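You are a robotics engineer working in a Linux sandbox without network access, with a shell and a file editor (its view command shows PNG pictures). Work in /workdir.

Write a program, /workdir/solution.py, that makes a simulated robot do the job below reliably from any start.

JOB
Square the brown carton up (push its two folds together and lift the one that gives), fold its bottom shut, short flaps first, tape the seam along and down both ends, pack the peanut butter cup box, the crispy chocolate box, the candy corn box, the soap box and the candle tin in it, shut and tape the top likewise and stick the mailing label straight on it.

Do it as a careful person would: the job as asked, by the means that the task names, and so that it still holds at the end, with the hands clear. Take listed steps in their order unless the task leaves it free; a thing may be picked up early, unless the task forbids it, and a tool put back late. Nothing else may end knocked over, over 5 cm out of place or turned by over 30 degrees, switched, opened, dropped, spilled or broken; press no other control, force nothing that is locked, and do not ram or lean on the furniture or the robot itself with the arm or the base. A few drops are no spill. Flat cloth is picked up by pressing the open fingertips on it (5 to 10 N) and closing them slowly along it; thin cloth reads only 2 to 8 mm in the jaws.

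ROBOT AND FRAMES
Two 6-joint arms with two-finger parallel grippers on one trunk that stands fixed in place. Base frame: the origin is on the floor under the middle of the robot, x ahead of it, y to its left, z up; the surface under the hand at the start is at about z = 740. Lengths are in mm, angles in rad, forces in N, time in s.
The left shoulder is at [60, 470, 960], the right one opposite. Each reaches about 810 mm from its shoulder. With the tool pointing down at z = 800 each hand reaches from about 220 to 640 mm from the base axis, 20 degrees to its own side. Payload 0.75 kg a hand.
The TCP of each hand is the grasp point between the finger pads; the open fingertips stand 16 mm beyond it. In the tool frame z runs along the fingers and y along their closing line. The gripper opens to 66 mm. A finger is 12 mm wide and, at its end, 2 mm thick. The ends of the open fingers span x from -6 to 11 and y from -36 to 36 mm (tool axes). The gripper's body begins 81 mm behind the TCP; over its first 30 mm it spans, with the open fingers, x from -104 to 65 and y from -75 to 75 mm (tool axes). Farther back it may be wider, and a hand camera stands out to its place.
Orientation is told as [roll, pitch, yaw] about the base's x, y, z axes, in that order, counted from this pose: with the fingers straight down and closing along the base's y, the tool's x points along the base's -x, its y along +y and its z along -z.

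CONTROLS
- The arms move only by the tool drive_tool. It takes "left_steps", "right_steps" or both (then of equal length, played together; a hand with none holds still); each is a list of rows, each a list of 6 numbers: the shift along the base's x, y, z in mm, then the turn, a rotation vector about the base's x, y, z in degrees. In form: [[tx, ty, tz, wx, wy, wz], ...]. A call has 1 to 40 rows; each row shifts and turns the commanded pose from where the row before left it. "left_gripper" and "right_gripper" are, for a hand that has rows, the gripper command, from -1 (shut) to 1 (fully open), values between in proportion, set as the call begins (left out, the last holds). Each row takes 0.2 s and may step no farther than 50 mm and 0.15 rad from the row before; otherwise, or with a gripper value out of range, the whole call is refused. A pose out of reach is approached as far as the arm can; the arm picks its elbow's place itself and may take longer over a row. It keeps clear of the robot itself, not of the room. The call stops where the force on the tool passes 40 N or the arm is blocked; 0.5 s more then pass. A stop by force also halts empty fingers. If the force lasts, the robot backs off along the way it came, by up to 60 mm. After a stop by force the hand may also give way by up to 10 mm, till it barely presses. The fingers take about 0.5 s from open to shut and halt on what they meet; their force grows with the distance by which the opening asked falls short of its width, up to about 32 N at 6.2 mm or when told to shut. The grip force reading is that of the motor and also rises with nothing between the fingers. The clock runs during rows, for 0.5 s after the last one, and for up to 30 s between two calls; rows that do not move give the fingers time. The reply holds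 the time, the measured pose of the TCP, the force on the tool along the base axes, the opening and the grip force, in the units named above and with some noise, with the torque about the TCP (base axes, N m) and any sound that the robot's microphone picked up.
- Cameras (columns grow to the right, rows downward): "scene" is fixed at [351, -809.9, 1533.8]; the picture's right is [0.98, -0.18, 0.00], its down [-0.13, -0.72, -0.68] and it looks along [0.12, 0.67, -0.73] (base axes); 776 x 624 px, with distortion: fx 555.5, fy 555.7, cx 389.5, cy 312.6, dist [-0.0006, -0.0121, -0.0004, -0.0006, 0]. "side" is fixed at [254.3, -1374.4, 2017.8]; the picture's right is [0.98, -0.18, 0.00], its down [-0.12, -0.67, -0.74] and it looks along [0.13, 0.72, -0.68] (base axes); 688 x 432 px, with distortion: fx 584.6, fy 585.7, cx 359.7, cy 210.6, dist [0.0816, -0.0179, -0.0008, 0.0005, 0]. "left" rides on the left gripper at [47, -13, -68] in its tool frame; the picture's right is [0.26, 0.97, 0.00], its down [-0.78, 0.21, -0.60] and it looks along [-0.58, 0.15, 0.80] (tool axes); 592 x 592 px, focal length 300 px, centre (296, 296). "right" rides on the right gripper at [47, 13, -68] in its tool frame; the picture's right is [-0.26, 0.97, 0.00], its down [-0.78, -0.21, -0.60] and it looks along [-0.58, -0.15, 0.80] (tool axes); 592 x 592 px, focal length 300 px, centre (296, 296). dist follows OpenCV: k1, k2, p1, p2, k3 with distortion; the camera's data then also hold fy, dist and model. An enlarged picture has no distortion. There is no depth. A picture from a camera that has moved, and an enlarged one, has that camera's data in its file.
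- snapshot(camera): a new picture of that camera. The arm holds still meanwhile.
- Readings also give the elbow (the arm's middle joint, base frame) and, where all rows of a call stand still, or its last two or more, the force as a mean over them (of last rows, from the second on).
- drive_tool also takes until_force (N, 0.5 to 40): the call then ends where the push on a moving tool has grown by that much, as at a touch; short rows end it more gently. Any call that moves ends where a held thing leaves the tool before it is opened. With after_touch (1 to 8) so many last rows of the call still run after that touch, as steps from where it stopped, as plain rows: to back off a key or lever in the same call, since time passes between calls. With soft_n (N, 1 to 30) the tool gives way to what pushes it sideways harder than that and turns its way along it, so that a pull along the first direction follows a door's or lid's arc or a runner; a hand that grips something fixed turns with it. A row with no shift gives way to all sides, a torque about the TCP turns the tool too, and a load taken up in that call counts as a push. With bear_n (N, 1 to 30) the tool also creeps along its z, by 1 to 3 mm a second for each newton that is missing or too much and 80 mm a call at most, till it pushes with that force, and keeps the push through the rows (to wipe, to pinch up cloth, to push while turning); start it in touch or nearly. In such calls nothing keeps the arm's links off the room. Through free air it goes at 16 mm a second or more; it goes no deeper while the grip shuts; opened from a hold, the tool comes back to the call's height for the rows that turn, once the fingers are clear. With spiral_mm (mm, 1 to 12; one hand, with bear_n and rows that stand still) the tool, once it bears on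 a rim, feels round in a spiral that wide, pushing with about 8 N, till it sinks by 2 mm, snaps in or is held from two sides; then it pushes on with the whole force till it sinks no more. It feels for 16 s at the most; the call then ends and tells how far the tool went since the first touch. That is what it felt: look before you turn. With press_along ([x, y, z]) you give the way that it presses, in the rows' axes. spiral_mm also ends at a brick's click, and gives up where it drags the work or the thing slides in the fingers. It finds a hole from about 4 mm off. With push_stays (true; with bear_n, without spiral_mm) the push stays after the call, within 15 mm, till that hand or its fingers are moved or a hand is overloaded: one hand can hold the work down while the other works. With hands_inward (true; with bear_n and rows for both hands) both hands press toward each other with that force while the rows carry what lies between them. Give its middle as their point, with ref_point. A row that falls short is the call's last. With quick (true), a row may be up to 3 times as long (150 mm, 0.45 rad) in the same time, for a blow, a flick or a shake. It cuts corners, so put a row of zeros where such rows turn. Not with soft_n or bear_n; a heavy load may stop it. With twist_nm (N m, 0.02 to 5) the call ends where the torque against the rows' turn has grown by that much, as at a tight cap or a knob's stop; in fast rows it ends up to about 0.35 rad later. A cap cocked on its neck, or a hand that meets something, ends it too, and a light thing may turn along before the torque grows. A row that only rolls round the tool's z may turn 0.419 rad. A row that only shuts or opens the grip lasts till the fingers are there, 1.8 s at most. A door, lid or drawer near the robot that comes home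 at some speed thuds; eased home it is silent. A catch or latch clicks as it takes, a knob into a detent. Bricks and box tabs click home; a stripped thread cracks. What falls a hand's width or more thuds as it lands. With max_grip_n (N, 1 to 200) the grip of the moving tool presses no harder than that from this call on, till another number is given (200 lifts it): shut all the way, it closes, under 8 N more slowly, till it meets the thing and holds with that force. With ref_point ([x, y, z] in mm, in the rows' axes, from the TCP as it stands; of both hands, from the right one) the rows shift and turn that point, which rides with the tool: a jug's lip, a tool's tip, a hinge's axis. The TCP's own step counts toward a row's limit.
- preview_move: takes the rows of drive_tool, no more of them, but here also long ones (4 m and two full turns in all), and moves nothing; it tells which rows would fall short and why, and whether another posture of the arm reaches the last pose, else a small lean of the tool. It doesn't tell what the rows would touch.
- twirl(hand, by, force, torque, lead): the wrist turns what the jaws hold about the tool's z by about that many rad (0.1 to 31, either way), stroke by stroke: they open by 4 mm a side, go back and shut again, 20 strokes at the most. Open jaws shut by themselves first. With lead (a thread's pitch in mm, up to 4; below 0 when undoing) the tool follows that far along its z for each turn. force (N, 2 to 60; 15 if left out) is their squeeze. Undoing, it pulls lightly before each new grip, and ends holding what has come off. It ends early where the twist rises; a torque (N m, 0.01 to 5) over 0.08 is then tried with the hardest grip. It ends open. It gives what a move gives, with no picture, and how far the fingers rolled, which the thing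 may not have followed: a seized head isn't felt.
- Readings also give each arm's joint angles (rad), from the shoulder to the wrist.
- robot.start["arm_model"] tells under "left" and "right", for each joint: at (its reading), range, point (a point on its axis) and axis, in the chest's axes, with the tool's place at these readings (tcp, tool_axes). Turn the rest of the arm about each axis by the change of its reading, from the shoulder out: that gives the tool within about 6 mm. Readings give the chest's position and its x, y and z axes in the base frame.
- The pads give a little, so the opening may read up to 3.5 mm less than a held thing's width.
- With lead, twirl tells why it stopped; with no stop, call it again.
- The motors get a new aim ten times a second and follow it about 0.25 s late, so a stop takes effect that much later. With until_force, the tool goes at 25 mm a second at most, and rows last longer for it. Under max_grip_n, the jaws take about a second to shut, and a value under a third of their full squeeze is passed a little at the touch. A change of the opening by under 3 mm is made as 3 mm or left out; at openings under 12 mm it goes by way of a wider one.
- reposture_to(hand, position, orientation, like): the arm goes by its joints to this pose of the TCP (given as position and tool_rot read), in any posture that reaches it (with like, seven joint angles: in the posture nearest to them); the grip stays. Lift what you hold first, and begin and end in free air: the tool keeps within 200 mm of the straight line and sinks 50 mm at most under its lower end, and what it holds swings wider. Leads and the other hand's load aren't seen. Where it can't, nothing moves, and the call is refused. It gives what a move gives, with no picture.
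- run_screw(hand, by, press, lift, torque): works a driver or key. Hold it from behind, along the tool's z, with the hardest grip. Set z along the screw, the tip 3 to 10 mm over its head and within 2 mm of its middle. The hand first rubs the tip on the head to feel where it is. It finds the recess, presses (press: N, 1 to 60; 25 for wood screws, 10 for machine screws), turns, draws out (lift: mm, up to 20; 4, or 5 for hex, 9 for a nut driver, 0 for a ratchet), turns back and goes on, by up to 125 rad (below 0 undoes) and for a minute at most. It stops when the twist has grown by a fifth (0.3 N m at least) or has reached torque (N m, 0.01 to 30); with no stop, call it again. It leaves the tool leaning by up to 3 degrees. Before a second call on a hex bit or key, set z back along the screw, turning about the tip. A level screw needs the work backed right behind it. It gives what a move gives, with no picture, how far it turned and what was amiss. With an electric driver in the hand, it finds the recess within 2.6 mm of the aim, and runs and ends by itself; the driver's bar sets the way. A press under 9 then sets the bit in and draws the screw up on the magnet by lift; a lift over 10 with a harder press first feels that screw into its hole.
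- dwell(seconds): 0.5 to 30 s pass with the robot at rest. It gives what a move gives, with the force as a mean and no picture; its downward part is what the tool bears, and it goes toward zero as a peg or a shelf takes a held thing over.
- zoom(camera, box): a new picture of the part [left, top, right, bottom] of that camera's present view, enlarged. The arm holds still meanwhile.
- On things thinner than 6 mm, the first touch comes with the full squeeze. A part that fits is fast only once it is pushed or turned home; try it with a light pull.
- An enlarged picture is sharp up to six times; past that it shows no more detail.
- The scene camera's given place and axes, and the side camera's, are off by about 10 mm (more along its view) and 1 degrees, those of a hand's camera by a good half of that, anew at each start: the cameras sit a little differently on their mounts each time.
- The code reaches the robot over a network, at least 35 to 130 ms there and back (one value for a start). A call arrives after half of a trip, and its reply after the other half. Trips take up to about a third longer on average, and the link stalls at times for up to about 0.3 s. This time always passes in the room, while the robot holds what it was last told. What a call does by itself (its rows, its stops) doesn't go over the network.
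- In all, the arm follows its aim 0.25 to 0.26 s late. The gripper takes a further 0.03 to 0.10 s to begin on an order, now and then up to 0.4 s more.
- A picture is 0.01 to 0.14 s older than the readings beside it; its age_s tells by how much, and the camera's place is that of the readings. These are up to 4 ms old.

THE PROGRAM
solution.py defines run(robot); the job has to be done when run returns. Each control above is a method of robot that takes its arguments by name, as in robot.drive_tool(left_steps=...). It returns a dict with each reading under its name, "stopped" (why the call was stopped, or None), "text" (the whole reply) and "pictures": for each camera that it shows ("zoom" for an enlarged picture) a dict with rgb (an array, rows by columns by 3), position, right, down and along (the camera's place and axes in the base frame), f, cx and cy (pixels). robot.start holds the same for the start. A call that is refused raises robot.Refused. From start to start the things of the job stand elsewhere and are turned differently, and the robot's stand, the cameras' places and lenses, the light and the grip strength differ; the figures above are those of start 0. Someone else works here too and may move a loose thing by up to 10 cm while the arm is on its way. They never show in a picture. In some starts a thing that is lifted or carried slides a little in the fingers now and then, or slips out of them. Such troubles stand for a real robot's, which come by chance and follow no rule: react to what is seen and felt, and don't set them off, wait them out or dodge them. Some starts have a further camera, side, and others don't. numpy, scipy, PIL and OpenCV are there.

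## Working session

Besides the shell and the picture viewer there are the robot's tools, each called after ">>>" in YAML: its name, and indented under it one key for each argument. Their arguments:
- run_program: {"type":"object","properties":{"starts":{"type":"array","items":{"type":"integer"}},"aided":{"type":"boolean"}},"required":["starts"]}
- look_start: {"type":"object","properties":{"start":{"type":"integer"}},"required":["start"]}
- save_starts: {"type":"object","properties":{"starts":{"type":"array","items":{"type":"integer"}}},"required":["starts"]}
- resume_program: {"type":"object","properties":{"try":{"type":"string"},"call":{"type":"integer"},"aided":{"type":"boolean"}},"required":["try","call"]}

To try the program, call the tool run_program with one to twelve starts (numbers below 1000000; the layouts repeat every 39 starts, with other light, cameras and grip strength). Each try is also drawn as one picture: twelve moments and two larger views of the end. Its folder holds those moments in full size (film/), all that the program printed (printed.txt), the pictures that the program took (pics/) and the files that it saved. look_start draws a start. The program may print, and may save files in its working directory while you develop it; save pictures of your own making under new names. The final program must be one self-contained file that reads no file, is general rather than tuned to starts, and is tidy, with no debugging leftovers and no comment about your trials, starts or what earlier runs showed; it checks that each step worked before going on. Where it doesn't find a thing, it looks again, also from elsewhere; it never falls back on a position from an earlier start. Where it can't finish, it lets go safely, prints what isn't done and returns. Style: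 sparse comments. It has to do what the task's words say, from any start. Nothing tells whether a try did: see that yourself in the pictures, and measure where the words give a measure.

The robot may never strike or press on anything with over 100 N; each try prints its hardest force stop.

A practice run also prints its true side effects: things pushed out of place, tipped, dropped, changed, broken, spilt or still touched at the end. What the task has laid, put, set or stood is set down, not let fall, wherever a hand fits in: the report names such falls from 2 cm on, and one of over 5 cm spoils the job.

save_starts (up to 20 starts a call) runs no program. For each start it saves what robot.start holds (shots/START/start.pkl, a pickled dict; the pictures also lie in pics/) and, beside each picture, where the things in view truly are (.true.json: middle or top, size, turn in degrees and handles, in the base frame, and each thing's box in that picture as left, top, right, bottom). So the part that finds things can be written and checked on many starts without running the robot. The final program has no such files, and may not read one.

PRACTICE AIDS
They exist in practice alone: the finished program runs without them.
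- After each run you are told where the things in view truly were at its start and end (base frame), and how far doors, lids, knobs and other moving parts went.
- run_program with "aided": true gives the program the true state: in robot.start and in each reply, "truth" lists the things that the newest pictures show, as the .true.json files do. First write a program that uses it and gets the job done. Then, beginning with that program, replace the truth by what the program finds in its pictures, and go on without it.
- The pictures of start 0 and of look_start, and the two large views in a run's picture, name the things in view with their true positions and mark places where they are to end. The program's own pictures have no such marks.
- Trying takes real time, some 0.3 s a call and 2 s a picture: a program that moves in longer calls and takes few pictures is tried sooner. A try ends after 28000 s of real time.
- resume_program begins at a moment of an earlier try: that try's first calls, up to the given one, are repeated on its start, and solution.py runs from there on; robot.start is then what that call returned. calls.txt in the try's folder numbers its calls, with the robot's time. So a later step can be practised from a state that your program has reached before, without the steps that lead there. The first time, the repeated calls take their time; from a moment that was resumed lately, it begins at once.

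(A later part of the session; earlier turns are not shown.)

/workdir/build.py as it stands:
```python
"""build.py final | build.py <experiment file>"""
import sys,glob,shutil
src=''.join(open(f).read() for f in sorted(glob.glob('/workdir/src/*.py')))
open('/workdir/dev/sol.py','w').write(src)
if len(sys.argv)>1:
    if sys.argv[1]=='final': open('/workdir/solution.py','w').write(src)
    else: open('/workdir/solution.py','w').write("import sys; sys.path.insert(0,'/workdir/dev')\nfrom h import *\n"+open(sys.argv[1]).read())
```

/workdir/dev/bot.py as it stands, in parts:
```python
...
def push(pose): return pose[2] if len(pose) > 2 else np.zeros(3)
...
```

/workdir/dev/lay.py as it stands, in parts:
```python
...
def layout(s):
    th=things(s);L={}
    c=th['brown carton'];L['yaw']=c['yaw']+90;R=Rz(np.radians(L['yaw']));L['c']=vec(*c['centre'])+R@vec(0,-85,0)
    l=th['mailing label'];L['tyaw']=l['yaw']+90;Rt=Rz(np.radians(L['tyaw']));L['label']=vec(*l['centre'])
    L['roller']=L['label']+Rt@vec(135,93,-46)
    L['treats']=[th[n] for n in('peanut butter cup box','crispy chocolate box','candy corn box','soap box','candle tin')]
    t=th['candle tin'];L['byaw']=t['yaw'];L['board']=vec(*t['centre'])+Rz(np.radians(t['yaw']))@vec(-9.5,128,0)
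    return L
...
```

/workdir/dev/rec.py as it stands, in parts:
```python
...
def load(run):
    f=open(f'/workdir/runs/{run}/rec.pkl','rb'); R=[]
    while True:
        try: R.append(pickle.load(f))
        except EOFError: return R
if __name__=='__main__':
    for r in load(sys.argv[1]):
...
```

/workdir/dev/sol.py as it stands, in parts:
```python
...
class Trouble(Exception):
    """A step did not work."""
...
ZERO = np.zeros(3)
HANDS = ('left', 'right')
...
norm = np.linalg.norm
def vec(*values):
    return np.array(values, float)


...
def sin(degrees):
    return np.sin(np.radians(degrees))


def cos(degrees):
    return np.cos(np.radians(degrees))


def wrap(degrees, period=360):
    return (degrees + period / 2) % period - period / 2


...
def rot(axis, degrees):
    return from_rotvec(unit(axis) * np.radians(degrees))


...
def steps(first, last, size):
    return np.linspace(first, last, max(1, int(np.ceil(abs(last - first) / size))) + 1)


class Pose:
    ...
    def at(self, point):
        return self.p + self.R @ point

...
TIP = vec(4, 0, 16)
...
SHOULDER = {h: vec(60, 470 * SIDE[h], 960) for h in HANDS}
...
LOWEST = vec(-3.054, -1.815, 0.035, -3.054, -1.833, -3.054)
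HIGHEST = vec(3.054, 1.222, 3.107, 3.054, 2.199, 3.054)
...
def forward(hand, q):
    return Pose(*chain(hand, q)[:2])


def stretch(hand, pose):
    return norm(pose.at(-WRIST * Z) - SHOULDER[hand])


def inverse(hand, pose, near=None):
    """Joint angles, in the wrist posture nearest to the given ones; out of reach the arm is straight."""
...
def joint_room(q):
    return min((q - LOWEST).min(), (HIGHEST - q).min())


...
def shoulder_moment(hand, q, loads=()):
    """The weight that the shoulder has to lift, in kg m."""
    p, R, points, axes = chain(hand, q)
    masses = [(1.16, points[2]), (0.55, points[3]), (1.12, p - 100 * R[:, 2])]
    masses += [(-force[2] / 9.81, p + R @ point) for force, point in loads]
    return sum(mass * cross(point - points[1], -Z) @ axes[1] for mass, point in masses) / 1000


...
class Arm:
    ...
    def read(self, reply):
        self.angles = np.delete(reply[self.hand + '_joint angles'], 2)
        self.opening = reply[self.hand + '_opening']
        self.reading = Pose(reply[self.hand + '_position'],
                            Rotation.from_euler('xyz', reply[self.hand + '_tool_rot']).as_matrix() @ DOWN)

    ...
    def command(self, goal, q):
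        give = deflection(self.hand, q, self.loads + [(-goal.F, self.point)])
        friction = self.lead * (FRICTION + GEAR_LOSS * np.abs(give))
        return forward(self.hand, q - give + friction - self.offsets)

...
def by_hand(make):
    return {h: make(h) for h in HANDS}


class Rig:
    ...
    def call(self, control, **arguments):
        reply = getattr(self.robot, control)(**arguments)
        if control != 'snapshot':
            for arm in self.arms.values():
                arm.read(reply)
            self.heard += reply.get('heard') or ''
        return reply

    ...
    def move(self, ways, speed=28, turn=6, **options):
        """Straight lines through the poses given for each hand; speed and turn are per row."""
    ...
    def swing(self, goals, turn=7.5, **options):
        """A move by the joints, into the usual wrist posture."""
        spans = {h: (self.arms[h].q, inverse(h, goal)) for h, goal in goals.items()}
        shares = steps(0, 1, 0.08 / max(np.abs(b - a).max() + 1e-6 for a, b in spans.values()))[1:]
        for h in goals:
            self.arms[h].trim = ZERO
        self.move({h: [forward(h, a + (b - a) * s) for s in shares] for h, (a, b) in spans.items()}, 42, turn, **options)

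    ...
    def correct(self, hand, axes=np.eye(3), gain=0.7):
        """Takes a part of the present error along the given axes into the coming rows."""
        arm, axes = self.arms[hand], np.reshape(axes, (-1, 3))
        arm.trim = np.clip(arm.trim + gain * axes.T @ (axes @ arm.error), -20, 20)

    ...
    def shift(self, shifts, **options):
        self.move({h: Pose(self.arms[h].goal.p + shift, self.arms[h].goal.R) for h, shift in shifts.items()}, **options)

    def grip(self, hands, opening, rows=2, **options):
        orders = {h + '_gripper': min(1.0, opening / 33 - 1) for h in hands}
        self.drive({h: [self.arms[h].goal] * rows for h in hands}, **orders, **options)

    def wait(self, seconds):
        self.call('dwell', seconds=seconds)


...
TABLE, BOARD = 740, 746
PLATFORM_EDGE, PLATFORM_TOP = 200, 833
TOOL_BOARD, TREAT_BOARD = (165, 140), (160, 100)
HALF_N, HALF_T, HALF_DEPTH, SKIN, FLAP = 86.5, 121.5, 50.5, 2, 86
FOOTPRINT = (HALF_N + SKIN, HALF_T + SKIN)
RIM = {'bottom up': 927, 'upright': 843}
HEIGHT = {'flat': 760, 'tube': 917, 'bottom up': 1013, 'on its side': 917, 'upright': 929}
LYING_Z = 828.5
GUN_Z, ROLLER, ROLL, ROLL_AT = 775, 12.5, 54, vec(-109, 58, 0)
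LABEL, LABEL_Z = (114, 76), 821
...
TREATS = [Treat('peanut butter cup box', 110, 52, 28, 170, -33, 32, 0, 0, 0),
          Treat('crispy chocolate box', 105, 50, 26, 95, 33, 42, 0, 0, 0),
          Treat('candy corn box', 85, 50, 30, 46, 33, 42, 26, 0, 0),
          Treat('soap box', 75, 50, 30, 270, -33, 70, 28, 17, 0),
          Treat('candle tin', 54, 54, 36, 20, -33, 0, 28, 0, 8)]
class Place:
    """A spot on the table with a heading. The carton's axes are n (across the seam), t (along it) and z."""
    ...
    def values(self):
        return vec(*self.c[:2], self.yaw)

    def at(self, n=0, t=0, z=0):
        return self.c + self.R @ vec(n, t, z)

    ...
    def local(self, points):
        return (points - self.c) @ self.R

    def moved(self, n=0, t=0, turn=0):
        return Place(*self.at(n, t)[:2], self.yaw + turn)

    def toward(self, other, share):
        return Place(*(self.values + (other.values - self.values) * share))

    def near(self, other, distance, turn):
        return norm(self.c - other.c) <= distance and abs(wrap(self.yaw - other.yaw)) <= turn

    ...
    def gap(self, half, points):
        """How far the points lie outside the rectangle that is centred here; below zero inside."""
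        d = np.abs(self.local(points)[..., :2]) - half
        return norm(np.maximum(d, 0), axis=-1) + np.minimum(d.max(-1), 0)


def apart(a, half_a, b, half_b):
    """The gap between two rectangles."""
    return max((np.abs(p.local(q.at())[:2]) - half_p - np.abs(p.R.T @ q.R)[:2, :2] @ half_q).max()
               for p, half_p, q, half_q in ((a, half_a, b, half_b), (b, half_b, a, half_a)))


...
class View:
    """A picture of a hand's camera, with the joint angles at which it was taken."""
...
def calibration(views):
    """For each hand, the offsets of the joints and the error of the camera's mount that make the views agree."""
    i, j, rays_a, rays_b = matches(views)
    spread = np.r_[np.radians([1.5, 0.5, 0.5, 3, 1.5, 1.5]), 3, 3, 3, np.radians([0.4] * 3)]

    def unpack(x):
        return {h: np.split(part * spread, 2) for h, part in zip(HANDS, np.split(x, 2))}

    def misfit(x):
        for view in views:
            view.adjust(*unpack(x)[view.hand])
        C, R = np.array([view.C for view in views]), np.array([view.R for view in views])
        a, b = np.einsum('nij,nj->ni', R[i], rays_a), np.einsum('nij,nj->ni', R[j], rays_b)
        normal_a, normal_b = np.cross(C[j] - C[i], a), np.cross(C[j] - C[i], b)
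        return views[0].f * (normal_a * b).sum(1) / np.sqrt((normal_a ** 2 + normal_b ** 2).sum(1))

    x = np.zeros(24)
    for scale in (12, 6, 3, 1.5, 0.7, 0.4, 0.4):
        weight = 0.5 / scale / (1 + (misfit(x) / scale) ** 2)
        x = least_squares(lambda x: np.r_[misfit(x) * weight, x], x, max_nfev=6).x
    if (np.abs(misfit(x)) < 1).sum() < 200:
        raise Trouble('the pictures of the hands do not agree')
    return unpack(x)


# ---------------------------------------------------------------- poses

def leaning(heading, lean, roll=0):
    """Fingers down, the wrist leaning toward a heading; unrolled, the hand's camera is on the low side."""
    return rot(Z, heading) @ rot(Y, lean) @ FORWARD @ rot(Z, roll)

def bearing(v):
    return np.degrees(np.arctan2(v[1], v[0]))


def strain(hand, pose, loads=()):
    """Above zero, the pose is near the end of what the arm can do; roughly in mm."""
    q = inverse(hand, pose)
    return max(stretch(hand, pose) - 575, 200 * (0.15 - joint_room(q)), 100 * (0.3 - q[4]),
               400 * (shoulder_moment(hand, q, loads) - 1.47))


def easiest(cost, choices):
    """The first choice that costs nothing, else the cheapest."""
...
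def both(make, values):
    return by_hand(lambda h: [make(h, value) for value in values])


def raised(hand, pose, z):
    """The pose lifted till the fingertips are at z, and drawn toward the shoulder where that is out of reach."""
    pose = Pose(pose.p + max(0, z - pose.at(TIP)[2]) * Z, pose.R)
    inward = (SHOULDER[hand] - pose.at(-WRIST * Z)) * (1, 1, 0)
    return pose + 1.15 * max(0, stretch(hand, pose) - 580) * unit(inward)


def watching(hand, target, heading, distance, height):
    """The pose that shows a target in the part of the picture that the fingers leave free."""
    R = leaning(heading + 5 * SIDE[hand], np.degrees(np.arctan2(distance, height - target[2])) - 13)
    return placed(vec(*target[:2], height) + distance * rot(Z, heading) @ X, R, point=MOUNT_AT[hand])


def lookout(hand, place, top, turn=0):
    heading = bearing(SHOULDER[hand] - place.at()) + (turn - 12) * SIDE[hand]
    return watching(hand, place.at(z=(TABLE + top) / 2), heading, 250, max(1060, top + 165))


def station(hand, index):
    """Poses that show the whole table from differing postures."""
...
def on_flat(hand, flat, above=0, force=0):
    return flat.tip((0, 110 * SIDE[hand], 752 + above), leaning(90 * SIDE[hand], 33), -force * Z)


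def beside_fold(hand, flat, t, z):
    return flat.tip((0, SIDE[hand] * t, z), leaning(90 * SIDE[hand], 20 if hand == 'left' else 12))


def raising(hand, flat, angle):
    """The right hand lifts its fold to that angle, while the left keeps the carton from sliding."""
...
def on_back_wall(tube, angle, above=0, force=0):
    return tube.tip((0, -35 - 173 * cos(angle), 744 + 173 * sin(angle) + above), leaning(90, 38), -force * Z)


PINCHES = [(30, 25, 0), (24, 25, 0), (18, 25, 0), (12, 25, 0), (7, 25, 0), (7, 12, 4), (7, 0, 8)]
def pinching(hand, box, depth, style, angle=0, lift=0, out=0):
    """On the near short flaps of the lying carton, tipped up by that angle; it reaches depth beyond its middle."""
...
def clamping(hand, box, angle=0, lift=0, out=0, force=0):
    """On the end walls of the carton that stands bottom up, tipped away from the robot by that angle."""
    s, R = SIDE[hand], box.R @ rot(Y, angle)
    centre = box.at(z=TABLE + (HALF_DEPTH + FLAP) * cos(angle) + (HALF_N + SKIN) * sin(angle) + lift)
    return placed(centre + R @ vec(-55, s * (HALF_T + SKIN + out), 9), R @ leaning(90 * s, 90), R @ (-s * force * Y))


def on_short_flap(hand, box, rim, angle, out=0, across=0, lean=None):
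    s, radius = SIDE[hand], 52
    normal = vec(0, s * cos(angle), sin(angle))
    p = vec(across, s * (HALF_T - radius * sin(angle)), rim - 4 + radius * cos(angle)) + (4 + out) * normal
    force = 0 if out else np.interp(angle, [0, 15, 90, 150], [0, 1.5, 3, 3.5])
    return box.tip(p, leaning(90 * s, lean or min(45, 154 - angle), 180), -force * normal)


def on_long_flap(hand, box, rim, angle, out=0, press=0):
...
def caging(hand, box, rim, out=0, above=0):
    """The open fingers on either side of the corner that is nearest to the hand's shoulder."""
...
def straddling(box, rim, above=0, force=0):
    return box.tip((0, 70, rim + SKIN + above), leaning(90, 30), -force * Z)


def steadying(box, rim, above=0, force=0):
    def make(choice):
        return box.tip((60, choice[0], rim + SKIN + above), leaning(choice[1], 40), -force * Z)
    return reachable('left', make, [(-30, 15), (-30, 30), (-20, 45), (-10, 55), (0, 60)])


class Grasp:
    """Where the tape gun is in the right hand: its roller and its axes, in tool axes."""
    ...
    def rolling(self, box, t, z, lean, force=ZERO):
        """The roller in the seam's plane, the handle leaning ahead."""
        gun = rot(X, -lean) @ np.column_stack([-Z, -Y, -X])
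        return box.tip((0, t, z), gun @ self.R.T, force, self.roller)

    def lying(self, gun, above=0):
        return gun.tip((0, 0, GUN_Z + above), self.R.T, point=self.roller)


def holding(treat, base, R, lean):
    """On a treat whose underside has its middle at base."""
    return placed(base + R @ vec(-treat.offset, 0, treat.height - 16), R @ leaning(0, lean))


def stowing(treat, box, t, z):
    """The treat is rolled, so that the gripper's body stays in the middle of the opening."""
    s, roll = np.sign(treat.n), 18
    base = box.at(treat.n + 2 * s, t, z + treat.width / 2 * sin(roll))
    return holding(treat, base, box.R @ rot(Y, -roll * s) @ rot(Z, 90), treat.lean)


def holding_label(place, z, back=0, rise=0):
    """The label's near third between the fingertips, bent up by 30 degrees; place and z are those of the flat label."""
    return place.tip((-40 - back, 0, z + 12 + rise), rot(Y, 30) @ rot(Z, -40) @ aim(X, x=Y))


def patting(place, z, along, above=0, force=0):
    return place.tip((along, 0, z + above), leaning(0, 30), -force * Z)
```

View /workdir/v/a.png

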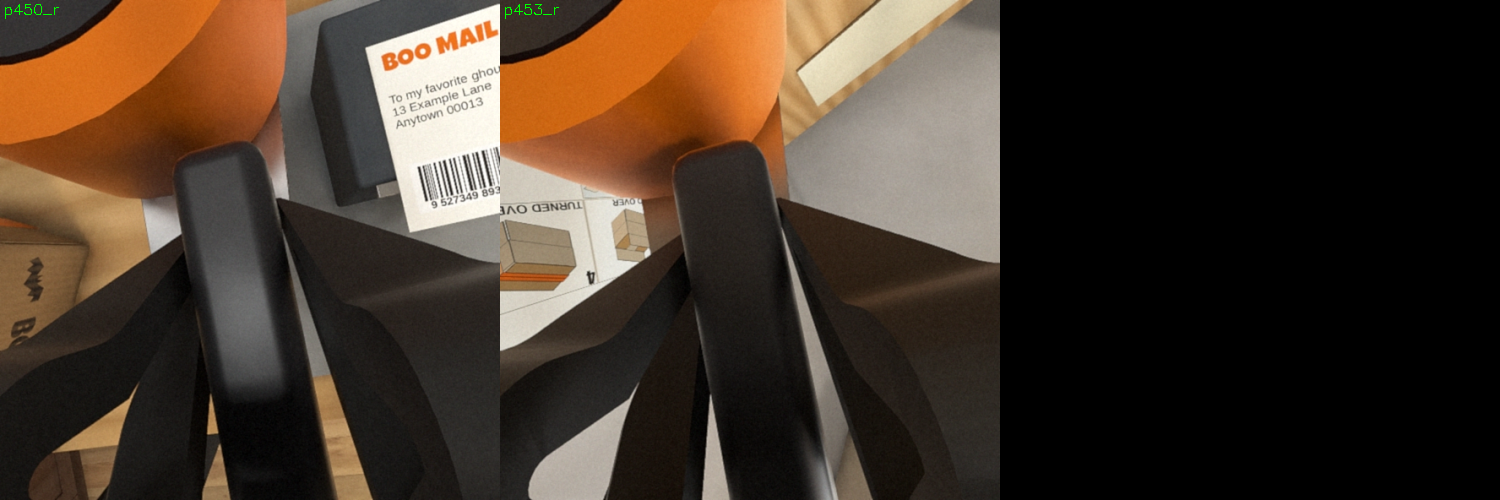

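```bash
cd /workdir && python3 - <<'E'
p='/workdir/src/d_paths.py'; s=open(p).read()
s=s.replace('''    q = inverse(hand, pose)
    return max(stretch(hand, pose) - 575, 200 * (0.15 - joint_room(q)), 100 * (0.3 - q[4]),
               400 * (shoulder_moment(hand, q, loads) - 1.47))
''','''    q, body = inverse(hand, pose), pose.p + GRIPPER_BODY @ pose.R.T
    return max(stretch(hand, pose) - 575, 200 * (0.15 - joint_room(q)), 100 * (0.3 - q[4]),
               400 * (shoulder_moment(hand, q, loads) - 1.47),
               np.minimum(PLATFORM_EDGE - body[:, 0], PLATFORM_TOP - body[:, 2]).max() + 6)
''')
s=s.replace('''# ---------------------------------------------------------------- poses
''','''# ---------------------------------------------------------------- poses

GRIPPER_BODY = vec([65, 0, -73], [65, 0, -96], [25, 75, -86], [25, -75, -86], [-113, 0, -140], [35, 0, -200])

''')
open(p,'w').write(s)
E
cat > src/e_plan.py <<'E'


# ---------------------------------------------------------------- where to work

def best_place(wishes, start):
    """The place near the given one at which the wishes, each above zero where unmet, are met best."""
    def misfit(x):
        return np.r_[np.maximum(wishes(Place(*x)), 0), 0.04 * (x - start.values) * (1, 1, 3)]

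    def slopes(x):
        here = misfit(x)
        return np.column_stack([misfit(x + step) - here for step in np.eye(3)])
    return Place(*least_squares(misfit, start.values, slopes, x_scale=(3, 3, 1), max_nfev=14, xtol=1e-3).x)


def strains(poses):
    return [strain(h, pose) for h in HANDS for pose in poses[h]]


def pinch_style(spot, depth):
    return easiest(lambda style: max(strain(h, pinching(h, spot, depth, style, 90, 12)) for h in HANDS), PINCHES)


def tape_track(top):
    """The roller's t, z and the handle's lean: up the first end, along the seam and down the other end."""
    wall, z = HALF_T + SKIN + ROLLER, top + ROLLER
    return ([(-wall, top - drop, -28) for drop in (46, 33, 20, 7)],
            [(t, z, np.interp(t, [-112, -55, 116], [-4, 15, 42])) for t in (-112, -85, -55, -20, 15, 50, 80, 116)],
            [(wall, top - drop, 44) for drop in (8, 21, 35, 48)])


class Bench:
    """What is known of the table and of the things on it."""

    def __init__(self, edge, boards, gun, label, treats):
        self.edge, self.boards, self.gun, self.label, self.treats = edge, boards, gun, label, treats

    def treat_outlines(self, but=None):
        return [(place, (t.length / 2, t.width / 2)) for t, place in self.treats.items() if t is not but]

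    def crowding(self, place, half, overhang, margin=12):
        corners = place.corners(half)
        others = self.boards + self.treat_outlines() + [(self.gun.moved(-141, 50), (153, 62))]
        return [2 * excess for excess in [-overhang - self.edge.local(corners)[:, 0].min(),
                                          max(margin - apart(place, half, *other) for other in others)]]

    def room_to_stand(self, box, overhang):
        return self.crowding(box, FOOTPRINT, overhang) + [2 * (PLATFORM_EDGE + 8 - box.corners(FOOTPRINT)[:, 0].min())]

    def room_to_pinch(self, box, depth, spot):
        style = pinch_style(spot, depth)
        corners = box.corners((HALF_DEPTH + FLAP, HALF_T))
        return [PLATFORM_EDGE + 8 - corners[:, 0].min()] + strains(
            both(lambda h, out: pinching(h, box, depth, style, out=out), (0, 60)))

    def room_to_fold(self, box, rim):
        return (strains(both(lambda h, angle: on_short_flap(h, box, rim, angle), (0, 150)))
                + strains(both(lambda h, angle: on_long_flap(h, box, rim, angle), (0,)))
                + strains(both(lambda h, out: caging(h, box, rim, out), (0,))))

    def room_to_set_down(self, box, depth):
        style = pinch_style(box, depth)
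        return strains(both(lambda h, out: pinching(h, box, depth, style, 90, 12, out), (0,)))

    def middle(self, yaw=0):
        return Place(max(385, self.edge.at(110)[0]), 0, yaw)

    def spot_for_flat(self, flat, spot):
        def wishes(flat):
            left_hand = flat.moved(0, 227), (50, 22)
            return (self.crowding(flat, (137, 205), 70, 3)
                    + [ROLL - flat.moved(0, -229).gap((52, 24), self.gun.at(*ROLL_AT))]
                    + [max([-apart(*left_hand, *other) for other in self.treat_outlines()], default=0)]
                    + strains(both(lambda h, angle: raising(h, flat, angle), (0, 84)))
                    + [strain('left', on_back_wall(flat.moved(0, 85), 81))]
                    + self.room_to_pinch(flat.moved(0, 85), HALF_DEPTH + FLAP, spot))
        return best_place(wishes, flat) if max(wishes(flat)) > 4 else flat

    def spot_for_bottom(self):
        return best_place(lambda box: self.room_to_stand(box, -8) + self.room_to_fold(box, RIM['bottom up'])
                          + self.room_to_set_down(box, HALF_DEPTH + FLAP), self.middle())

    def spot_for_taping(self, now, rim):
        grasp, (first_end, seam, second_end) = Grasp(), tape_track(rim + SKIN)
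        track = [(-175, *first_end[0][1:]), first_end[-1], seam[0], seam[2], seam[-1], second_end[-1]]

        def wishes(box):
            return (self.room_to_stand(box, 25 if rim > 900 else 50) + self.room_to_stand(now.toward(box, 0.6), 55)
                    + [1.5 * strain('right', grasp.rolling(box, *point), grasp.loads) for point in track]
                    + [strain('left', straddling(box, rim)), strain('left', steadying(box, rim))]
                    + strains(both(lambda h, out: caging(h, box, rim, out), (0,))))
        return best_place(wishes, self.middle(54))

    def spot_for_lying(self, spot):
        def wishes(box):
            return (self.crowding(box, (HALF_DEPTH + SKIN, HALF_T), 10) + self.crowding(box.moved(-43), (94, 124), 110)
                    + self.room_to_pinch(box, HALF_DEPTH + SKIN, spot)
                    + strains(both(lambda h, out: clamping(h, box, 90, out=out), (0,))))
        return best_place(wishes, Place(max(425, spot.c[0]), spot.c[1], 0))

    def spot_for_packing(self):
        def wishes(box):
            return (self.room_to_stand(box, 25) + self.room_to_fold(box, RIM['upright'])
                    + self.room_to_set_down(box, HALF_DEPTH + SKIN)
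                    + [strain('left', stowing(treat, box, 42, 940)) for treat in TREATS[:2]])
        return best_place(wishes, self.middle())

    def spot_for_treat(self, treat, box):
        """A free and level place within easy reach of the left hand."""
        def cost(place):
            half = (treat.length / 2 + 5, 62)
            own = (treat.length / 2, treat.width / 2)
            return max([5 - self.edge.local(place.corners(own))[:, 0].min(), 40 - apart(place, half, box, FOOTPRINT)]
                       + [-apart(place, half, *other) for other in self.treat_outlines(but=treat)]
                       + [min(4 - apart(place, own, *board), 4 + board[0].gap(board[1], place.corners(own)).max())
                          for board in self.boards])
        start = self.treats[treat]
        places = [Place(x, y, bearing(SHOULDER['left'] - vec(x, y, 0)))
                  for x in range(300, 600, 15) for y in range(200, 620, 15)
                  if norm(SHOULDER['left'][:2] - (x, y)) < 540]
        return easiest(cost, sorted(places, key=lambda place: norm(place.c - start.c)))

    def level(self, place):
        return BOARD if any(board.gap(half, place.at()) < 0 for board, half in self.boards) else TABLE
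E
cat > src/f_job.py <<'E'


# ---------------------------------------------------------------- the job

class Job(Rig):
    def __init__(self, robot):
        super().__init__(robot)
        self.bench, self.box, self.shape, self.angles = None, None, 'flat', {}
        self.grasp, self.gun_home = None, None

    # ------------------------------------------------------------ looking and moving about

    @property
    def rim(self):
        return RIM[self.shape]

    def look(self, hands=HANDS):
        return [View(self.arms[h], self.call('snapshot', camera=h)['pictures'][h]) for h in hands]

    def clear_height(self):
        shut = self.shape in RIM and min(self.angles.values()) > 40
        return max(850, HEIGHT[self.shape] + (-5 if shut else 25))

    def approach(self, poses, **options):
        self.swing({h: raised(h, pose, self.clear_height()) for h, pose in poses.items()}, **options)
        self.move(poses, speed=22)
        self.settle(poses)

    def rise(self, hands=HANDS):
        for h in hands:
            self.arms[h].trim = ZERO
        self.move({h: raised(h, self.arms[h].goal, self.clear_height()) for h in hands})

    def inspect(self, shape=None, guess=None):
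        """Both hands go to where they see the carton, and it is found anew."""
        self.shape, guess = shape or self.shape, guess or self.box
        self.rise()
        for turn in (0, 22, -18):
            self.swing(by_hand(lambda h: lookout(h, guess, HEIGHT[self.shape], turn)), left_gripper=1, right_gripper=1)
            if self.find_carton(self.look(), guess):
                return
        raise Trouble('the carton is not to be seen')

    def survey(self):
        views = []
        for h in HANDS:
            self.reposture(h, station(h, 0))
        for index in range(6):
            self.swing(by_hand(lambda h: station(h, index)), left_gripper=1, right_gripper=1)
            views += self.look()
        self.calibrate(views)
        self.find_things(views)
        self.gun_home = self.bench.gun
        self.inspect()

    def calibrate(self, views):
        for h, (offsets, mount_error) in calibration(views).items():
            arm = self.arms[h]
            arm.q, arm.offsets, arm.mount_error = arm.q + offsets - arm.offsets, offsets, mount_error
            arm.goal = forward(h, arm.q)

    # ------------------------------------------------------------ squaring and turning

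    def slide_flat(self, spot):
        flat = self.box
        self.approach(by_hand(lambda h: on_flat(h, flat, 14)))
        self.move(by_hand(lambda h: on_flat(h, flat, 0, 6)), speed=6)
        self.move(both(lambda h, s: on_flat(h, flat.toward(spot, s), 0, 6), (0.5, 1)), speed=6, turn=1.5)
        self.move(by_hand(lambda h: on_flat(h, spot, 20)), speed=10)
        self.inspect(guess=spot)

    def square_up(self):
        flat, tube = self.box, self.box.moved(0, 85)
        self.approach(by_hand(lambda h: beside_fold(h, flat, 216, 757)))
        self.move({'left': beside_fold('left', flat, 213, 742), 'right': beside_fold('right', flat, 216, 745)}, speed=5)
        self.move({'left': raising('left', flat, 0), 'right': beside_fold('right', flat, 190, 745)}, speed=5)
        self.move(both(lambda h, angle: raising(h, flat, angle), steps(4, 84, 4)))
        self.shape = 'tube'
        aside = raising('left', flat, 84) + 40 * flat.t
        self.move({'left': [aside + 20 * Z, aside + 190 * Z, on_back_wall(tube, 81, 35)]})
        self.move({'left': on_back_wall(tube, 81, 0, 7)}, speed=8)
        self.shift({'right': 30 * Z - 60 * flat.t})
        self.move({'left': [on_back_wall(tube, angle, 0, 7) for angle in steps(81, 135, 4.5)]})
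        self.wait(10)
        self.move({'left': [on_back_wall(tube, angle, 0, angle / 10 - 6.5) for angle in steps(135, 90, 7.5)]
                   + [on_back_wall(tube, 90, 40)]})
        self.inspect(guess=tube)

    def tip_up(self, spot):
        """Takes the lying carton by its near short flaps and stands it on its far end."""
        box, shape = self.box, 'bottom up' if self.shape == 'tube' else 'upright'
        depth = HALF_DEPTH + (FLAP if self.shape == 'tube' else SKIN)
        style = pinch_style(spot, depth)
        self.approach(by_hand(lambda h: pinching(h, box, depth, style, out=62)))
        self.move(by_hand(lambda h: pinching(h, box, depth, style)), speed=12)
        self.grip(HANDS, 0, 4, max_grip_n=200)
        for arm in self.arms.values():
            arm.loads = [(-Z, TIP)]
        self.move(both(lambda h, angle: pinching(h, box.toward(spot, angle / 90), depth, style, angle, 18),
                       steps(0, 90, 6)), speed=14, turn=4)
        self.shape = shape
        for arm in self.arms.values():
            arm.loads = []
        self.move(by_hand(lambda h: pinching(h, spot, depth, style, 90, -1)), speed=4)
        self.grip(HANDS, 66, 3)
        self.move(by_hand(lambda h: raised(h, pinching(h, spot, depth, style, 90, out=25), HEIGHT[shape] - 15)))
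        self.inspect(guess=spot)

    def twist(self, spot):
        """Turns the standing carton on the table, by two of its corners."""
        box, rim = self.box, self.rim
        self.approach(by_hand(lambda h: caging(h, box, rim, 22, 10)))
        self.move(by_hand(lambda h: caging(h, box, rim)), speed=8)
        self.move(both(lambda h, share: caging(h, box.toward(spot, share), rim), steps(0, 1, 0.1)[1:]), speed=10, turn=3)
        self.move(by_hand(lambda h: caging(h, spot, rim, 25, 10)), speed=12)
        self.inspect(guess=spot)

    def tip_over(self, spot):
        """Clamps the carton that stands bottom up between the hands and lays it on a long side."""
        box = self.box
        self.approach(by_hand(lambda h: clamping(h, box, out=25)), left_gripper=0.33, right_gripper=0.33)
        self.move(both(lambda h, push: clamping(h, box, out=push[0], force=push[1]), [(3, 0), (0, 6)]), speed=6)
        for arm in self.arms.values():
            arm.loads = [(-Z, TIP)]
        self.move(both(lambda h, angle: clamping(h, box.toward(spot, angle / 90), angle, 18, force=6), steps(0, 90, 6)),
                  speed=10, turn=4)
        self.shape = 'on its side'
        for arm in self.arms.values():
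            arm.loads = []
        self.move(by_hand(lambda h: clamping(h, spot, 90, force=6)), speed=4)
        self.move(both(lambda h, out: clamping(h, spot, 90, out / 3, out), (3, 30)), speed=8)
        self.inspect(guess=spot)

    # ------------------------------------------------------------ folding

    def fold_short_flaps(self, depths):
        """A flap stays down only when it has been bent well past level for a while."""
        box, rim = self.box, self.rim
        first = by_hand(lambda h: min(self.angles['short', h], 85))

        def pose(h, share, out=0):
            return on_short_flap(h, box, rim, first[h] + (depths[h] - first[h]) * share, out)
        self.approach(by_hand(lambda h: pose(h, 0, 22)))
        self.move(both(pose, steps(0, 1, 0.05)), speed=10)
        self.wait(10)
        self.move(by_hand(lambda h: [on_short_flap(h, box, rim, depths[h] * share, 6) for share in steps(1, 0.55, 0.1)]))
        self.inspect()

    def fold_long_flaps(self):
        box, rim = self.box, self.rim
        first = by_hand(lambda h: min(self.angles['long', h], 60))
        self.approach(by_hand(lambda h: on_long_flap(h, box, rim, first[h], 28)), left_gripper=-1, right_gripper=-1)
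        self.move(both(lambda h, s: on_long_flap(h, box, rim, first[h] + (90 - first[h]) * s), steps(0, 1, 0.08)), speed=10)
        self.hold_long_flaps()

    def fold_long_flaps_over_contents(self):
        """The short flap over the treats springs back, so it is held till the near long flap lies over it."""
        box, rim = self.box, self.rim

        def holding_short(angle, out=0):
            return on_short_flap('left', box, rim, angle, out, 30, 55)
        first = self.angles['short', 'left']
        self.approach({'left': holding_short(first, 22), 'right': on_long_flap('right', box, rim, 0, 28)},
                      left_gripper=-1, right_gripper=-1)
        self.move({'left': [holding_short(angle) for angle in steps(first, 97, 8)]}, speed=10)
        self.move({'right': [on_long_flap('right', box, rim, angle) for angle in steps(0, 42, 7)]}, speed=10)
        self.move({'left': [holding_short(90, 8), holding_short(90, 8) + 45 * box.t + 40 * Z]})
        self.rise(['left'])
        self.approach({'left': on_long_flap('left', box, rim, 0, 28)})
        self.move({'left': [on_long_flap('left', box, rim, angle) for angle in steps(0, 42, 7)]}, speed=10)
        self.move(both(lambda h, angle: on_long_flap(h, box, rim, angle), steps(42, 90, 7)), speed=10)
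        self.hold_long_flaps()

    def hold_long_flaps(self):
        box, rim = self.box, self.rim
        self.move(by_hand(lambda h: on_long_flap(h, box, rim, 90, press=2)))
        self.wait(10)
        self.move(both(lambda h, angle: on_long_flap(h, box, rim, angle, 6), steps(90, 40, 10)))
        self.inspect()

    # ------------------------------------------------------------ taping

    def take_gun(self):
        right, plain = self.arms['right'], Grasp(0)
        for turn in (0, 25, -25):
            gun = self.bench.gun
            self.swing({'right': watching('right', gun.at(-130, 40, GUN_Z), gun.yaw + 180 + turn, 130, 1030)})
            if self.find_gun(self.look(['right'])):
                break
        else:
            raise Trouble('the tape gun is not to be seen')
        gun = self.bench.gun
        self.swing({'right': plain.lying(gun, 130)})
        self.move({'right': plain.lying(gun, 45)})
        self.settle(['right'])
        self.move({'right': plain.lying(gun)}, speed=7)
        self.settle(['right'])
        self.grip(['right'], 0, 5, max_grip_n=200)
        if not 17 < right.opening < 26:
            raise Trouble('the handle of the tape gun is not in the hand')
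        self.grasp = Grasp(4)
        right.loads = self.grasp.loads
        self.shift({'right': 140 * Z}, speed=10)

    def return_gun(self):
        right, grasp, home = self.arms['right'], self.grasp, self.gun_home
        self.swing({'right': grasp.lying(home, 170)}, turn=4)
        self.move({'right': grasp.lying(home, 30)}, speed=15)
        self.settle(['right'])
        self.move({'right': grasp.lying(home)}, speed=5)
        right.loads, right.point, self.grasp, self.bench.gun = [], TIP, None, home
        self.move({'right': right.goal})
        self.grip(['right'], 66, 4)
        self.shift({'right': 110 * Z}, speed=15)

    def roll(self, points, force=ZERO, steer=None):
        """Rolls the gun through the points, and then corrects its course along the axes given."""
        self.move({'right': [self.grasp.rolling(self.box, *point, force) for point in points]}, speed=5, turn=1.6)
        self.correct('right', self.box.n if steer is None else steer, 0.5)

    def roll_along_wall(self, points, side):
        box, right = self.box, self.arms['right']
        t, z, lean = points[0]
        self.settle(['right'], 3)
        right.trim = right.trim - box.t * (box.t @ right.trim)
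        self.roll([(t + 2 * side, z, lean)], steer=[box.n, Z])
        for point in points:
            self.roll([point], -2.5 * side * Y, [box.n, Z])

    def run_tape(self):
        box, rim, right = self.box, self.rim, self.arms['right']
        top = rim + SKIN
        first_end, seam, second_end = tape_track(top)
        z = seam[0][1]
        self.swing({'right': self.grasp.rolling(box, -205, top - 20, -20),
                    'left': watching('left', box.at(0, -150, top), box.yaw + 75, 270, top + 190)}, turn=4)
        self.find_grasp(self.look())
        right.point, right.loads = self.grasp.roller, self.grasp.loads
        self.approach({'left': straddling(box, rim, 56)})
        self.move({'left': straddling(box, rim, 0, 8)}, speed=7)

        self.move({'right': self.grasp.rolling(box, -152, *first_end[0][1:])}, speed=10, turn=3)
        self.roll_along_wall(first_end, -1)
        self.roll([(-141, top - 6, -28), (-141, z + 10, -20), (-114, z + 9, -5)], steer=[box.n, box.t])
        right.trim = right.trim * (1, 1, 0)
        for point in seam[:3]:
            self.roll([point], -6.5 * Z)
        self.move({'left': [straddling(box, rim, 30) + 25 * box.t, steadying(box, rim, 50) + 45 * box.n + 90 * box.t,
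                            steadying(box, rim, 40) + 45 * box.n]})
        for point in seam[3:-1]:
            self.roll([point], -6.5 * Z)
        self.move({'left': steadying(box, rim, 14)})
        self.move({'left': steadying(box, rim, 0, 8)}, speed=6)
        self.roll(seam[-1:], -6.5 * Z)
        self.roll([(116, z + 8, 42), (146, z + 8, 44), (146, *second_end[0][1:])], steer=np.eye(3))
        self.roll_along_wall(second_end, 1)
        t, z, _ = second_end[-1]
        self.roll([(t, z, 32)], -2.5 * Y)
        self.move({'right': self.grasp.rolling(box, t + 25, z, 30)}, speed=6)

        self.shift({'left': 50 * Z + 50 * box.n})
        self.swing({'left': lookout('left', box, HEIGHT[self.shape], 20) + 70 * Y})
        self.move({'right': [self.grasp.rolling(box, *point) for point in
                             [(t + 25, top + 40, 25), (0, top + 45, 20), (-170, top + 45, -5)]]}, speed=20, turn=4)

    def tape(self):
        self.take_gun()
        self.run_tape()
        self.return_gun()
        self.inspect()

    # ------------------------------------------------------------ packing

    def locate(self, treat):
        for turn in (0, 35, -35):
            place = self.bench.treats[treat]
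            heading = bearing(SHOULDER['left'] - place.at()) + turn
            self.swing({'left': watching('left', place.at(z=760), heading, 110, 1020)}, left_gripper=1)
            if self.find_treat(treat, self.look(['left'])):
                return
        raise Trouble(f'the {treat.name} is not to be seen')

    def pick(self, treat, lean):
        """Comes down on the treat, looking once more from just above it."""
        for _ in range(4):
            place = self.bench.treats[treat]
            inward = bearing(SHOULDER['left'] - place.at())
            yaw = inward if treat.length == treat.width else inward + wrap(place.yaw - inward, 180)
            if lean == treat.lean:
                yaw = 120 + wrap(yaw - 120, 180)
            pose = holding(treat, place.at(z=self.bench.level(place)), rot(Z, yaw), lean)
            if norm((self.arms['left'].goal.p - pose.p)[:2]) > 20:
                self.swing({'left': raised('left', pose, 860)})
            self.move({'left': pose + 42 * Z})
            self.settle(['left'])
            if not self.find_treat(treat, self.look(['left'])):
                raise Trouble(f'the {treat.name} is gone')
            if self.bench.treats[treat].near(place, 3, 360 if treat.length == treat.width else 5):
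                break
        self.move({'left': pose}, speed=8)
        self.grip(['left'], 0, 3, max_grip_n=18)
        if abs(self.arms['left'].opening - treat.width) > 6:
            raise Trouble(f'the {treat.name} is not in the hand')
        self.move({'left': pose + 55 * Z}, speed=12)

    def bring_nearer(self, treat, lean):
        spot = self.bench.spot_for_treat(treat, self.box)
        self.pick(treat, lean)
        pose = holding(treat, spot.at(z=self.bench.level(spot)), spot.R, lean)
        self.move({'left': [pose + 55 * Z, pose + 12 * Z]}, speed=18)
        self.settle(['left'])
        self.move({'left': pose + -Z}, speed=4)
        self.grip(['left'], 66, 3)
        self.move({'left': pose + 70 * Z})
        self.bench.treats[treat] = spot

    def pack(self, treat):
        self.locate(treat)
        place = self.bench.treats[treat]
        inward = bearing(SHOULDER['left'] - place.at())
        R = rot(Z, inward if treat.length == treat.width else inward + wrap(place.yaw - inward, 180))
        lean = easiest(lambda lean: strain('left', holding(treat, place.at(z=BOARD), R, lean)) - 8, range(0, 50, 4))
        if lean:
            self.bring_nearer(treat, lean + 4)
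        self.pick(treat, treat.lean)
        box, floor, entry = self.box, TABLE + 7.5 + treat.base, 42 + treat.offset
        self.move({'left': raised('left', self.arms['left'].goal, 975)})
        self.swing({'left': stowing(treat, box, entry, 942)})
        self.settle(['left'])
        self.move({'left': stowing(treat, box, entry if treat.offset else treat.t, floor + 40)}, speed=20)
        self.move({'left': stowing(treat, box, treat.t - 8, floor + 8)}, speed=10)
        self.settle(['left'])
        self.move({'left': stowing(treat, box, treat.t, floor - 1)}, speed=4)
        self.grip(['left'], treat.width + 9, 3)
        del self.bench.treats[treat]
        self.move({'left': stowing(treat, box, treat.t, floor + 25)}, speed=8)
        self.move({'left': [stowing(treat, box, entry if treat.offset else treat.t, floor + 60),
                            stowing(treat, box, entry, 938)]})
        self.inspect()

    # ------------------------------------------------------------ labelling

    def label(self):
        top = self.rim + SKIN
        for turn in (0, 30, -30):
            label = self.bench.label
            self.swing({'right': watching('right', label.at(z=LABEL_Z), label.yaw + 180 + turn, 110, 1040)})
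            if self.find_label(self.look(['right'])):
                break
        else:
            raise Trouble('the label is not to be seen')
        label, spot = self.bench.label, self.box.moved(-40, 0, 90)
        self.approach({'right': holding_label(label, LABEL_Z, 35)}, right_gripper=0.55)
        self.move({'right': holding_label(label, LABEL_Z, 0, -2)}, speed=8)
        self.settle(['right'], 1.5)
        self.grip(['right'], 0, 4, max_grip_n=200)
        self.move({'right': [holding_label(label, LABEL_Z, *way) for way in ((-5, 20), (-14, 55), (-14, 115))]}, speed=10)
        self.swing({'right': holding_label(spot, top, -24, 95), 'left': patting(spot, top, 90, 110)})
        self.move({'right': holding_label(spot, top, -24, 66)})
        self.settle(['right'], 1.5)
        aim_at = self.find_label_in_hand(self.look(), spot)
        self.move({'right': holding_label(aim_at, top, -24, 66)})
        self.settle(['right'], 1.5)
        self.move({'right': [holding_label(aim_at, top, *way) for way in ((-24, 55), (-12, 35), (-4, 18), (0, 2))]}, speed=5)
        self.move({'left': patting(spot, top, 38, 15)}, left_gripper=0.3)
        self.pat(spot, 38)
        self.pat(spot, 0)
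        self.grip(['right'], 16)
        self.move({'right': [holding_label(aim_at, top, 30), holding_label(aim_at, top, 60, 10)]}, speed=6)
        self.move({'right': holding_label(aim_at, top, 110, 90)})
        self.pat(spot, -38)
        self.inspect()

    def pat(self, spot, along):
        top = self.rim + SKIN
        self.move({'left': [self.arms['left'].goal + 0 * Z, patting(spot, top, along, 20)]}, speed=12)
        self.move({'left': patting(spot, top, along, 0, 6)}, speed=7)

    # ------------------------------------------------------------ the steps

    def step_square(self):
        self.spot = self.bench.spot_for_bottom()
        for _ in range(2):
            spot = self.bench.spot_for_flat(self.box, self.spot)
            if not spot.near(self.box, 5, 2):
                self.slide_flat(spot)
        self.square_up()

    def step_stand(self):
        self.tip_up(self.spot)

    def step_bottom_short(self):
        self.fold_short_flaps({'left': 150, 'right': 150})

    def step_bottom_long(self):
        self.fold_long_flaps()

    def step_twist(self):
        self.twist(self.bench.spot_for_taping(self.box, self.rim))

    def step_turn_over(self):
        self.twist(self.spot)
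        self.spot = self.bench.spot_for_packing()
        self.tip_over(self.bench.spot_for_lying(self.spot))

    def step_pack(self):
        for treat in TREATS:
            self.pack(treat)

    def step_top_short(self):
        self.fold_short_flaps({'left': 100, 'right': 150})

    STEPS = ['survey', 'step_square', 'step_stand', 'step_bottom_short', 'step_bottom_long', 'step_twist', 'tape',
             'step_turn_over', 'step_stand', 'step_pack', 'step_top_short', 'fold_long_flaps_over_contents',
             'step_twist', 'tape', 'label']
E
python3 - <<'E'
p='/workdir/src/f_job.py'; s=open(p).read()
s=s.replace("self.move({'left': [self.arms['left'].goal + 0 * Z, patting(spot, top, along, 20)]}, speed=12)","self.rise_by('left', top + 20)\n        self.move({'left': patting(spot, top, along, 20)}, speed=12)")
s=s.replace("self.rise_by('left', top + 20)\n        self.move({'left': patting(spot, top, along, 20)}, speed=12)","self.move({'left': [raised('left', self.arms['left'].goal, top + 20), patting(spot, top, along, 20)]}, speed=12)")
open(p,'w').write(s)
E
cat > dev/sim.py <<'E'
"""kinematic + collision dry run of the job: sim.py [starts]"""
import sys,os; sys.path.insert(0,'/workdir/dev')
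from sol import *
import sol, lay, inspect as insp
np.set_printoptions(precision=1, suppress=True, linewidth=220)
def bench(s):
    L=lay.layout(s); lab=Place(*L['label'][:2],L['tyaw']); T={t:Place(*u['centre'][:2],u['yaw']) for t,u in zip(TREATS,L['treats'])}
    return Bench(lab.moved(-199,469),[(lab.moved(-5,74),TOOL_BOARD),(T[TREATS[0]].moved(-95,-45),TREAT_BOARD)],lab.moved(135,93),lab,T),Place(*L['c'][:2],L['yaw'])
def boxpts(lo,hi,n=(3,3,2)): return np.array(list(itertools.product(*[np.linspace(a,b,k) for a,b,k in zip(lo,hi,n)])))
BODY=[((-34,-75,-100),(25,75,-72)),((-113,-25,-140),(-60,25,-92)),((25,-12,-96),(65,25,-73)),((-35,-35,-230),(35,35,-100))]
def handpts(o):
    f=[(x,s*(o/2+y),z) for s in(1,-1) for x,y,z in((-1,1.5,16),(9,1.5,16),(-14,12,-20),(17,12,-12),(-27,26,-55),(24,20,-38),(29,26,-52))]
    return np.vstack([f]+[boxpts(*b,(3,5,2) if i==0 else (3,2,3)) for i,b in enumerate(BODY)])
GUN=np.array([ROLL_AT+(54*cos(a),54*sin(a),z) for a in range(0,360,30) for z in(-27,27)]+[(x,y,z) for x in(-294,-230) for y in(23,43) for z in(-15,15)]+[(0,0,-25),(0,0,25),(-12,25,25),(-12,25,-25)])
def depth(P,lo,hi): return np.minimum(P-lo,np.array(hi)-P).min(1).max()
class Mock:
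    def __init__(s,n):
        import pickle; s.start=pickle.load(open(f'/workdir/shots/{n}/start.pkl','rb')); s.t=0; s.o=by_hand(lambda h:66); s.calls=0; s.pics=0
class Sim(Job):
    def __init__(s,n):
        s.n=n; super().__init__(Mock(n)); s.issues={}; s.B,s.flat=bench(n); s.held=None; s.notes=[]
    def where(s): return next(f.function for f in insp.stack(0) if f.function in vars(Job) and f.function not in('approach','rise','roll','pat','look'))+':'+s.shape[:3]
    def issue(s,k,v):
        k=s.w+' '+k; s.issues[k]=max(s.issues.get(k,-1e9),v)
    def call(s,c,**k):
        s.robot.calls+=1; s.robot.t+=k.get('seconds',0); return dict(stopped=None)
    def look(s,hands=HANDS): s.robot.pics+=len(hands); return []
    def calibrate(s,v): pass
    def reposture(s,h,goal,near=None): a=s.arms[h]; a.goal=goal; a.q=a.angles=inverse(h,goal,near); a.sent=a.command(goal,a.q)
    def find_things(s,v): s.bench,s.box=s.B,s.flat
    def find_carton(s,v,g):
        s.box=g; f=[x.function for x in insp.stack(0)]
        if 'tip_up' in f: s.angles={(k,h):0 for k in('short','long') for h in HANDS}; s.notes.append(f'up{g}')
        if 'twist' in f or 'slide_flat' in f or 'tip_over' in f: s.notes.append(f[2][:5]+str(g))
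        if 'fold_short_flaps' in f: s.angles.update({('short',h):90 if h=='right' or s.shape!='upright' else 61 for h in HANDS})
        if 'hold_long_flaps' in f: s.angles={(k,h):53 if k=='long' else 90 for k in('short','long') for h in HANDS}
        return True
    def find_gun(s,v): return True
    find_label=find_gun
    def find_grasp(s,v): s.grasp=Grasp(8)
    def find_treat(s,t,v): s.held=t; return True
    def find_label_in_hand(s,v,spot): return spot
    def drive(s,paths,**k):
        s.w=s.where(); n=len(next(iter(paths.values()))); s.robot.t+=n*.2+.6; s.robot.calls+=1
        for h in paths:
            if h+'_gripper' in k:
                o=(k[h+'_gripper']+1)*33
                if o==0 and 'take_gun' in s.w: o=22
                if o==0 and 'pick' in s.w: o=s.held.width
                s.arms[h].opening=o
        for i in range(n):
            for h in paths:
                a=s.arms[h]; q0=a.q; sent=a.sent; g=paths[h][i]
                q=inverse(h,g,a.q); a.goal,a.q,a.angles=g,q,q
                if np.abs(q-q0).max()>.3: s.issue(h[0]+' jump',np.abs(q-q0).max())
                if joint_room(q)<.08: s.issue(h[0]+f' limit{np.argmin(np.minimum(q-LOWEST,HIGHEST-q))+1}',-joint_room(q))
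                if q[4]<.15: s.issue(h[0]+' q5',-q[4])
                if stretch(h,g)>590: s.issue(h[0]+' reach',stretch(h,g))
                M=shoulder_moment(h,q,a.loads)
                if M>1.51: s.issue(h[0]+' M',M*100)
            if s.bench is None: continue
            P={h:a.goal.p+handpts(a.opening)@a.goal.R.T for h,a in s.arms.items()}
            if s.grasp: g=s.arms['right'].goal; P['gun']=g.at(s.grasp.roller)+GUN@(g.R@s.grasp.R).T
            B=s.bench
            obs=[('platform',Place(0,0,0),(-300,-700,700),(200,700,833)),('feeder',B.label,(-33,-60,740),(85,60,821)),('card',B.edge,(490,-190,740),(600,215,1000))]
            if not s.grasp: obs+=[('roll',B.gun,(-155,8,740),(-63,110,804)),('handle',B.gun,(-294,23,740),(-167,43,790))]
            obs+=[(t.name[:4],p,(-t.length/2,-t.width/2,740),(t.length/2,t.width/2,746+t.height)) for t,p in B.treats.items() if not(t is s.held and s.w[:4] in('pick','pack','brin'))]
            free=[f.function for f in insp.stack(0)[:6]]
            if 'swing' in free or s.w[:4] in('take','retu','pick','brin','loca'):
                H=s.clear_height()-25; hf={'flat':(137,205),'tube':(137,124),'on its side':(137,124)}.get(s.shape,FOOTPRINT)
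                if s.w[:4] not in('insp',) and s.shape!='flat': obs.append(('carton',s.box,(-hf[0],-hf[1],740),(*hf,H if not(s.w[:3] in('lab','run')) else s.rim+2)))
            for h,p in P.items():
                if i%2 and i<n-1: continue
                for name,pl,lo,hi in obs:
                    if name in('handle','roll') and s.w[:4] in('take','retu') and h=='right': continue
                    d=depth(pl.local(p),lo,hi)
                    if d>-3: s.issue(f'{h[0]} hits {name}',d)
                if p[:,2].min()<738: s.issue(h[0]+' table',740-p[:,2].min())
                o='left' if h!='left' else 'right'; g=s.arms[o].goal; loc=(p-g.p)@g.R
                d=max(depth(loc,*b) for b in BODY+[((-20,-s.arms[o].opening/2-12,-72),(20,s.arms[o].opening/2+12,10))])
                if d>-8: s.issue(h[0]+' hits other hand',d)
    def settle(s,*a,**k): s.robot.t+=.8; s.robot.calls+=1
if __name__=='__main__':
    import time; tot={}
    for n in [int(a) for a in sys.argv[1:] if a.isdigit()] or range(39):
        t0=time.time(); j=Sim(n)
        for st in j.STEPS: getattr(j,st)()
        if '-v' in sys.argv: print(n,f't={j.robot.t:.0f} calls={j.robot.calls} pics={j.robot.pics} cpu={time.time()-t0:.0f}',j.flat,*[x.replace(' turned','') for x in j.notes])
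        for k,v in j.issues.items(): tot.setdefault(k,[]).append((v,n))
    for k,v in sorted(tot.items()): print(k,len(v),' '.join(f'{n}:{x:.3g}' for x,n in sorted(v)[::-1][:7]))
E
python3 build.py && time python3 dev/sim.py 16 -v
```

```text
Traceback (most recent call last):
  File "/workdir/dev/sim.py", line 87, in <module>
    for st in j.STEPS: getattr(j,st)()
                       ~~~~~~~~~~~~~^^
  File "/workdir/dev/sol.py", line 1168, in step_stand
    self.tip_up(self.spot)
    ~~~~~~~~~~~^^^^^^^^^^^
  File "/workdir/dev/sol.py", line 885, in tip_up
    self.inspect(guess=spot)
    ~~~~~~~~~~~~^^^^^^^^^^^^
  File "/workdir/dev/sol.py", line 815, in inspect
    self.rise()
    ~~~~~~~~~^^
  File "/workdir/dev/sol.py", line 810, in rise
    self.move({h: raised(h, self.arms[h].goal, self.clear_height()) for h in hands})
                                               ~~~~~~~~~~~~~~~~~^^
  File "/workdir/dev/sol.py", line 799, in clear_height
    shut = self.shape in RIM and min(self.angles.values()) > 40
                                 ~~~^^^^^^^^^^^^^^^^^^^^^^
ValueError: min() iterable argument is empty

real	0m1.024s
user	0m1.090s
sys	0m0.065s
```

```bash
cd /workdir && python3 - <<'E'
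p='/workdir/src/f_job.py'; s=open(p).read()
s=s.replace("min(self.angles.values()) > 40","min(self.angles.values(), default=0) > 40")
s=s.replace("""        self.shape = shape
        for arm""","""        self.shape, self.angles = shape, {}
        for arm""")
open(p,'w').write(s)
E
python3 build.py && time python3 dev/sim.py 16 -v
```

```text
16 t=833 calls=351 pics=71 cpu=4 (439.0, -10.0) turned 0.0 up(385.0, 0.0) 0.0 twist(392.0, -0.5) 53.1 twist(385.0, 0.0) 0.0 tip_o(425.0, 17.8) 0.0 up(370.1, 17.8) 2.3 twist(384.2, 0.0) 53.2
fold_long_flaps_over_contents:upr r hits carton 1 16:39.1
run_tape:upr g hits feeder 1 16:-2.42
run_tape:upr l jump 1 16:0.348
square_up:fla r hits roll 1 16:-2.32
tip_up:on  l hits carton 1 16:-1.63
tip_up:on  r hits carton 1 16:-1.84
tip_up:tub l hits platform 1 16:5.52
tip_up:tub r hits carton 1 16:-1.3
tip_up:tub r hits platform 1 16:5.52
real	0m4.143s
user	0m4.264s
sys	0m0.031s
```

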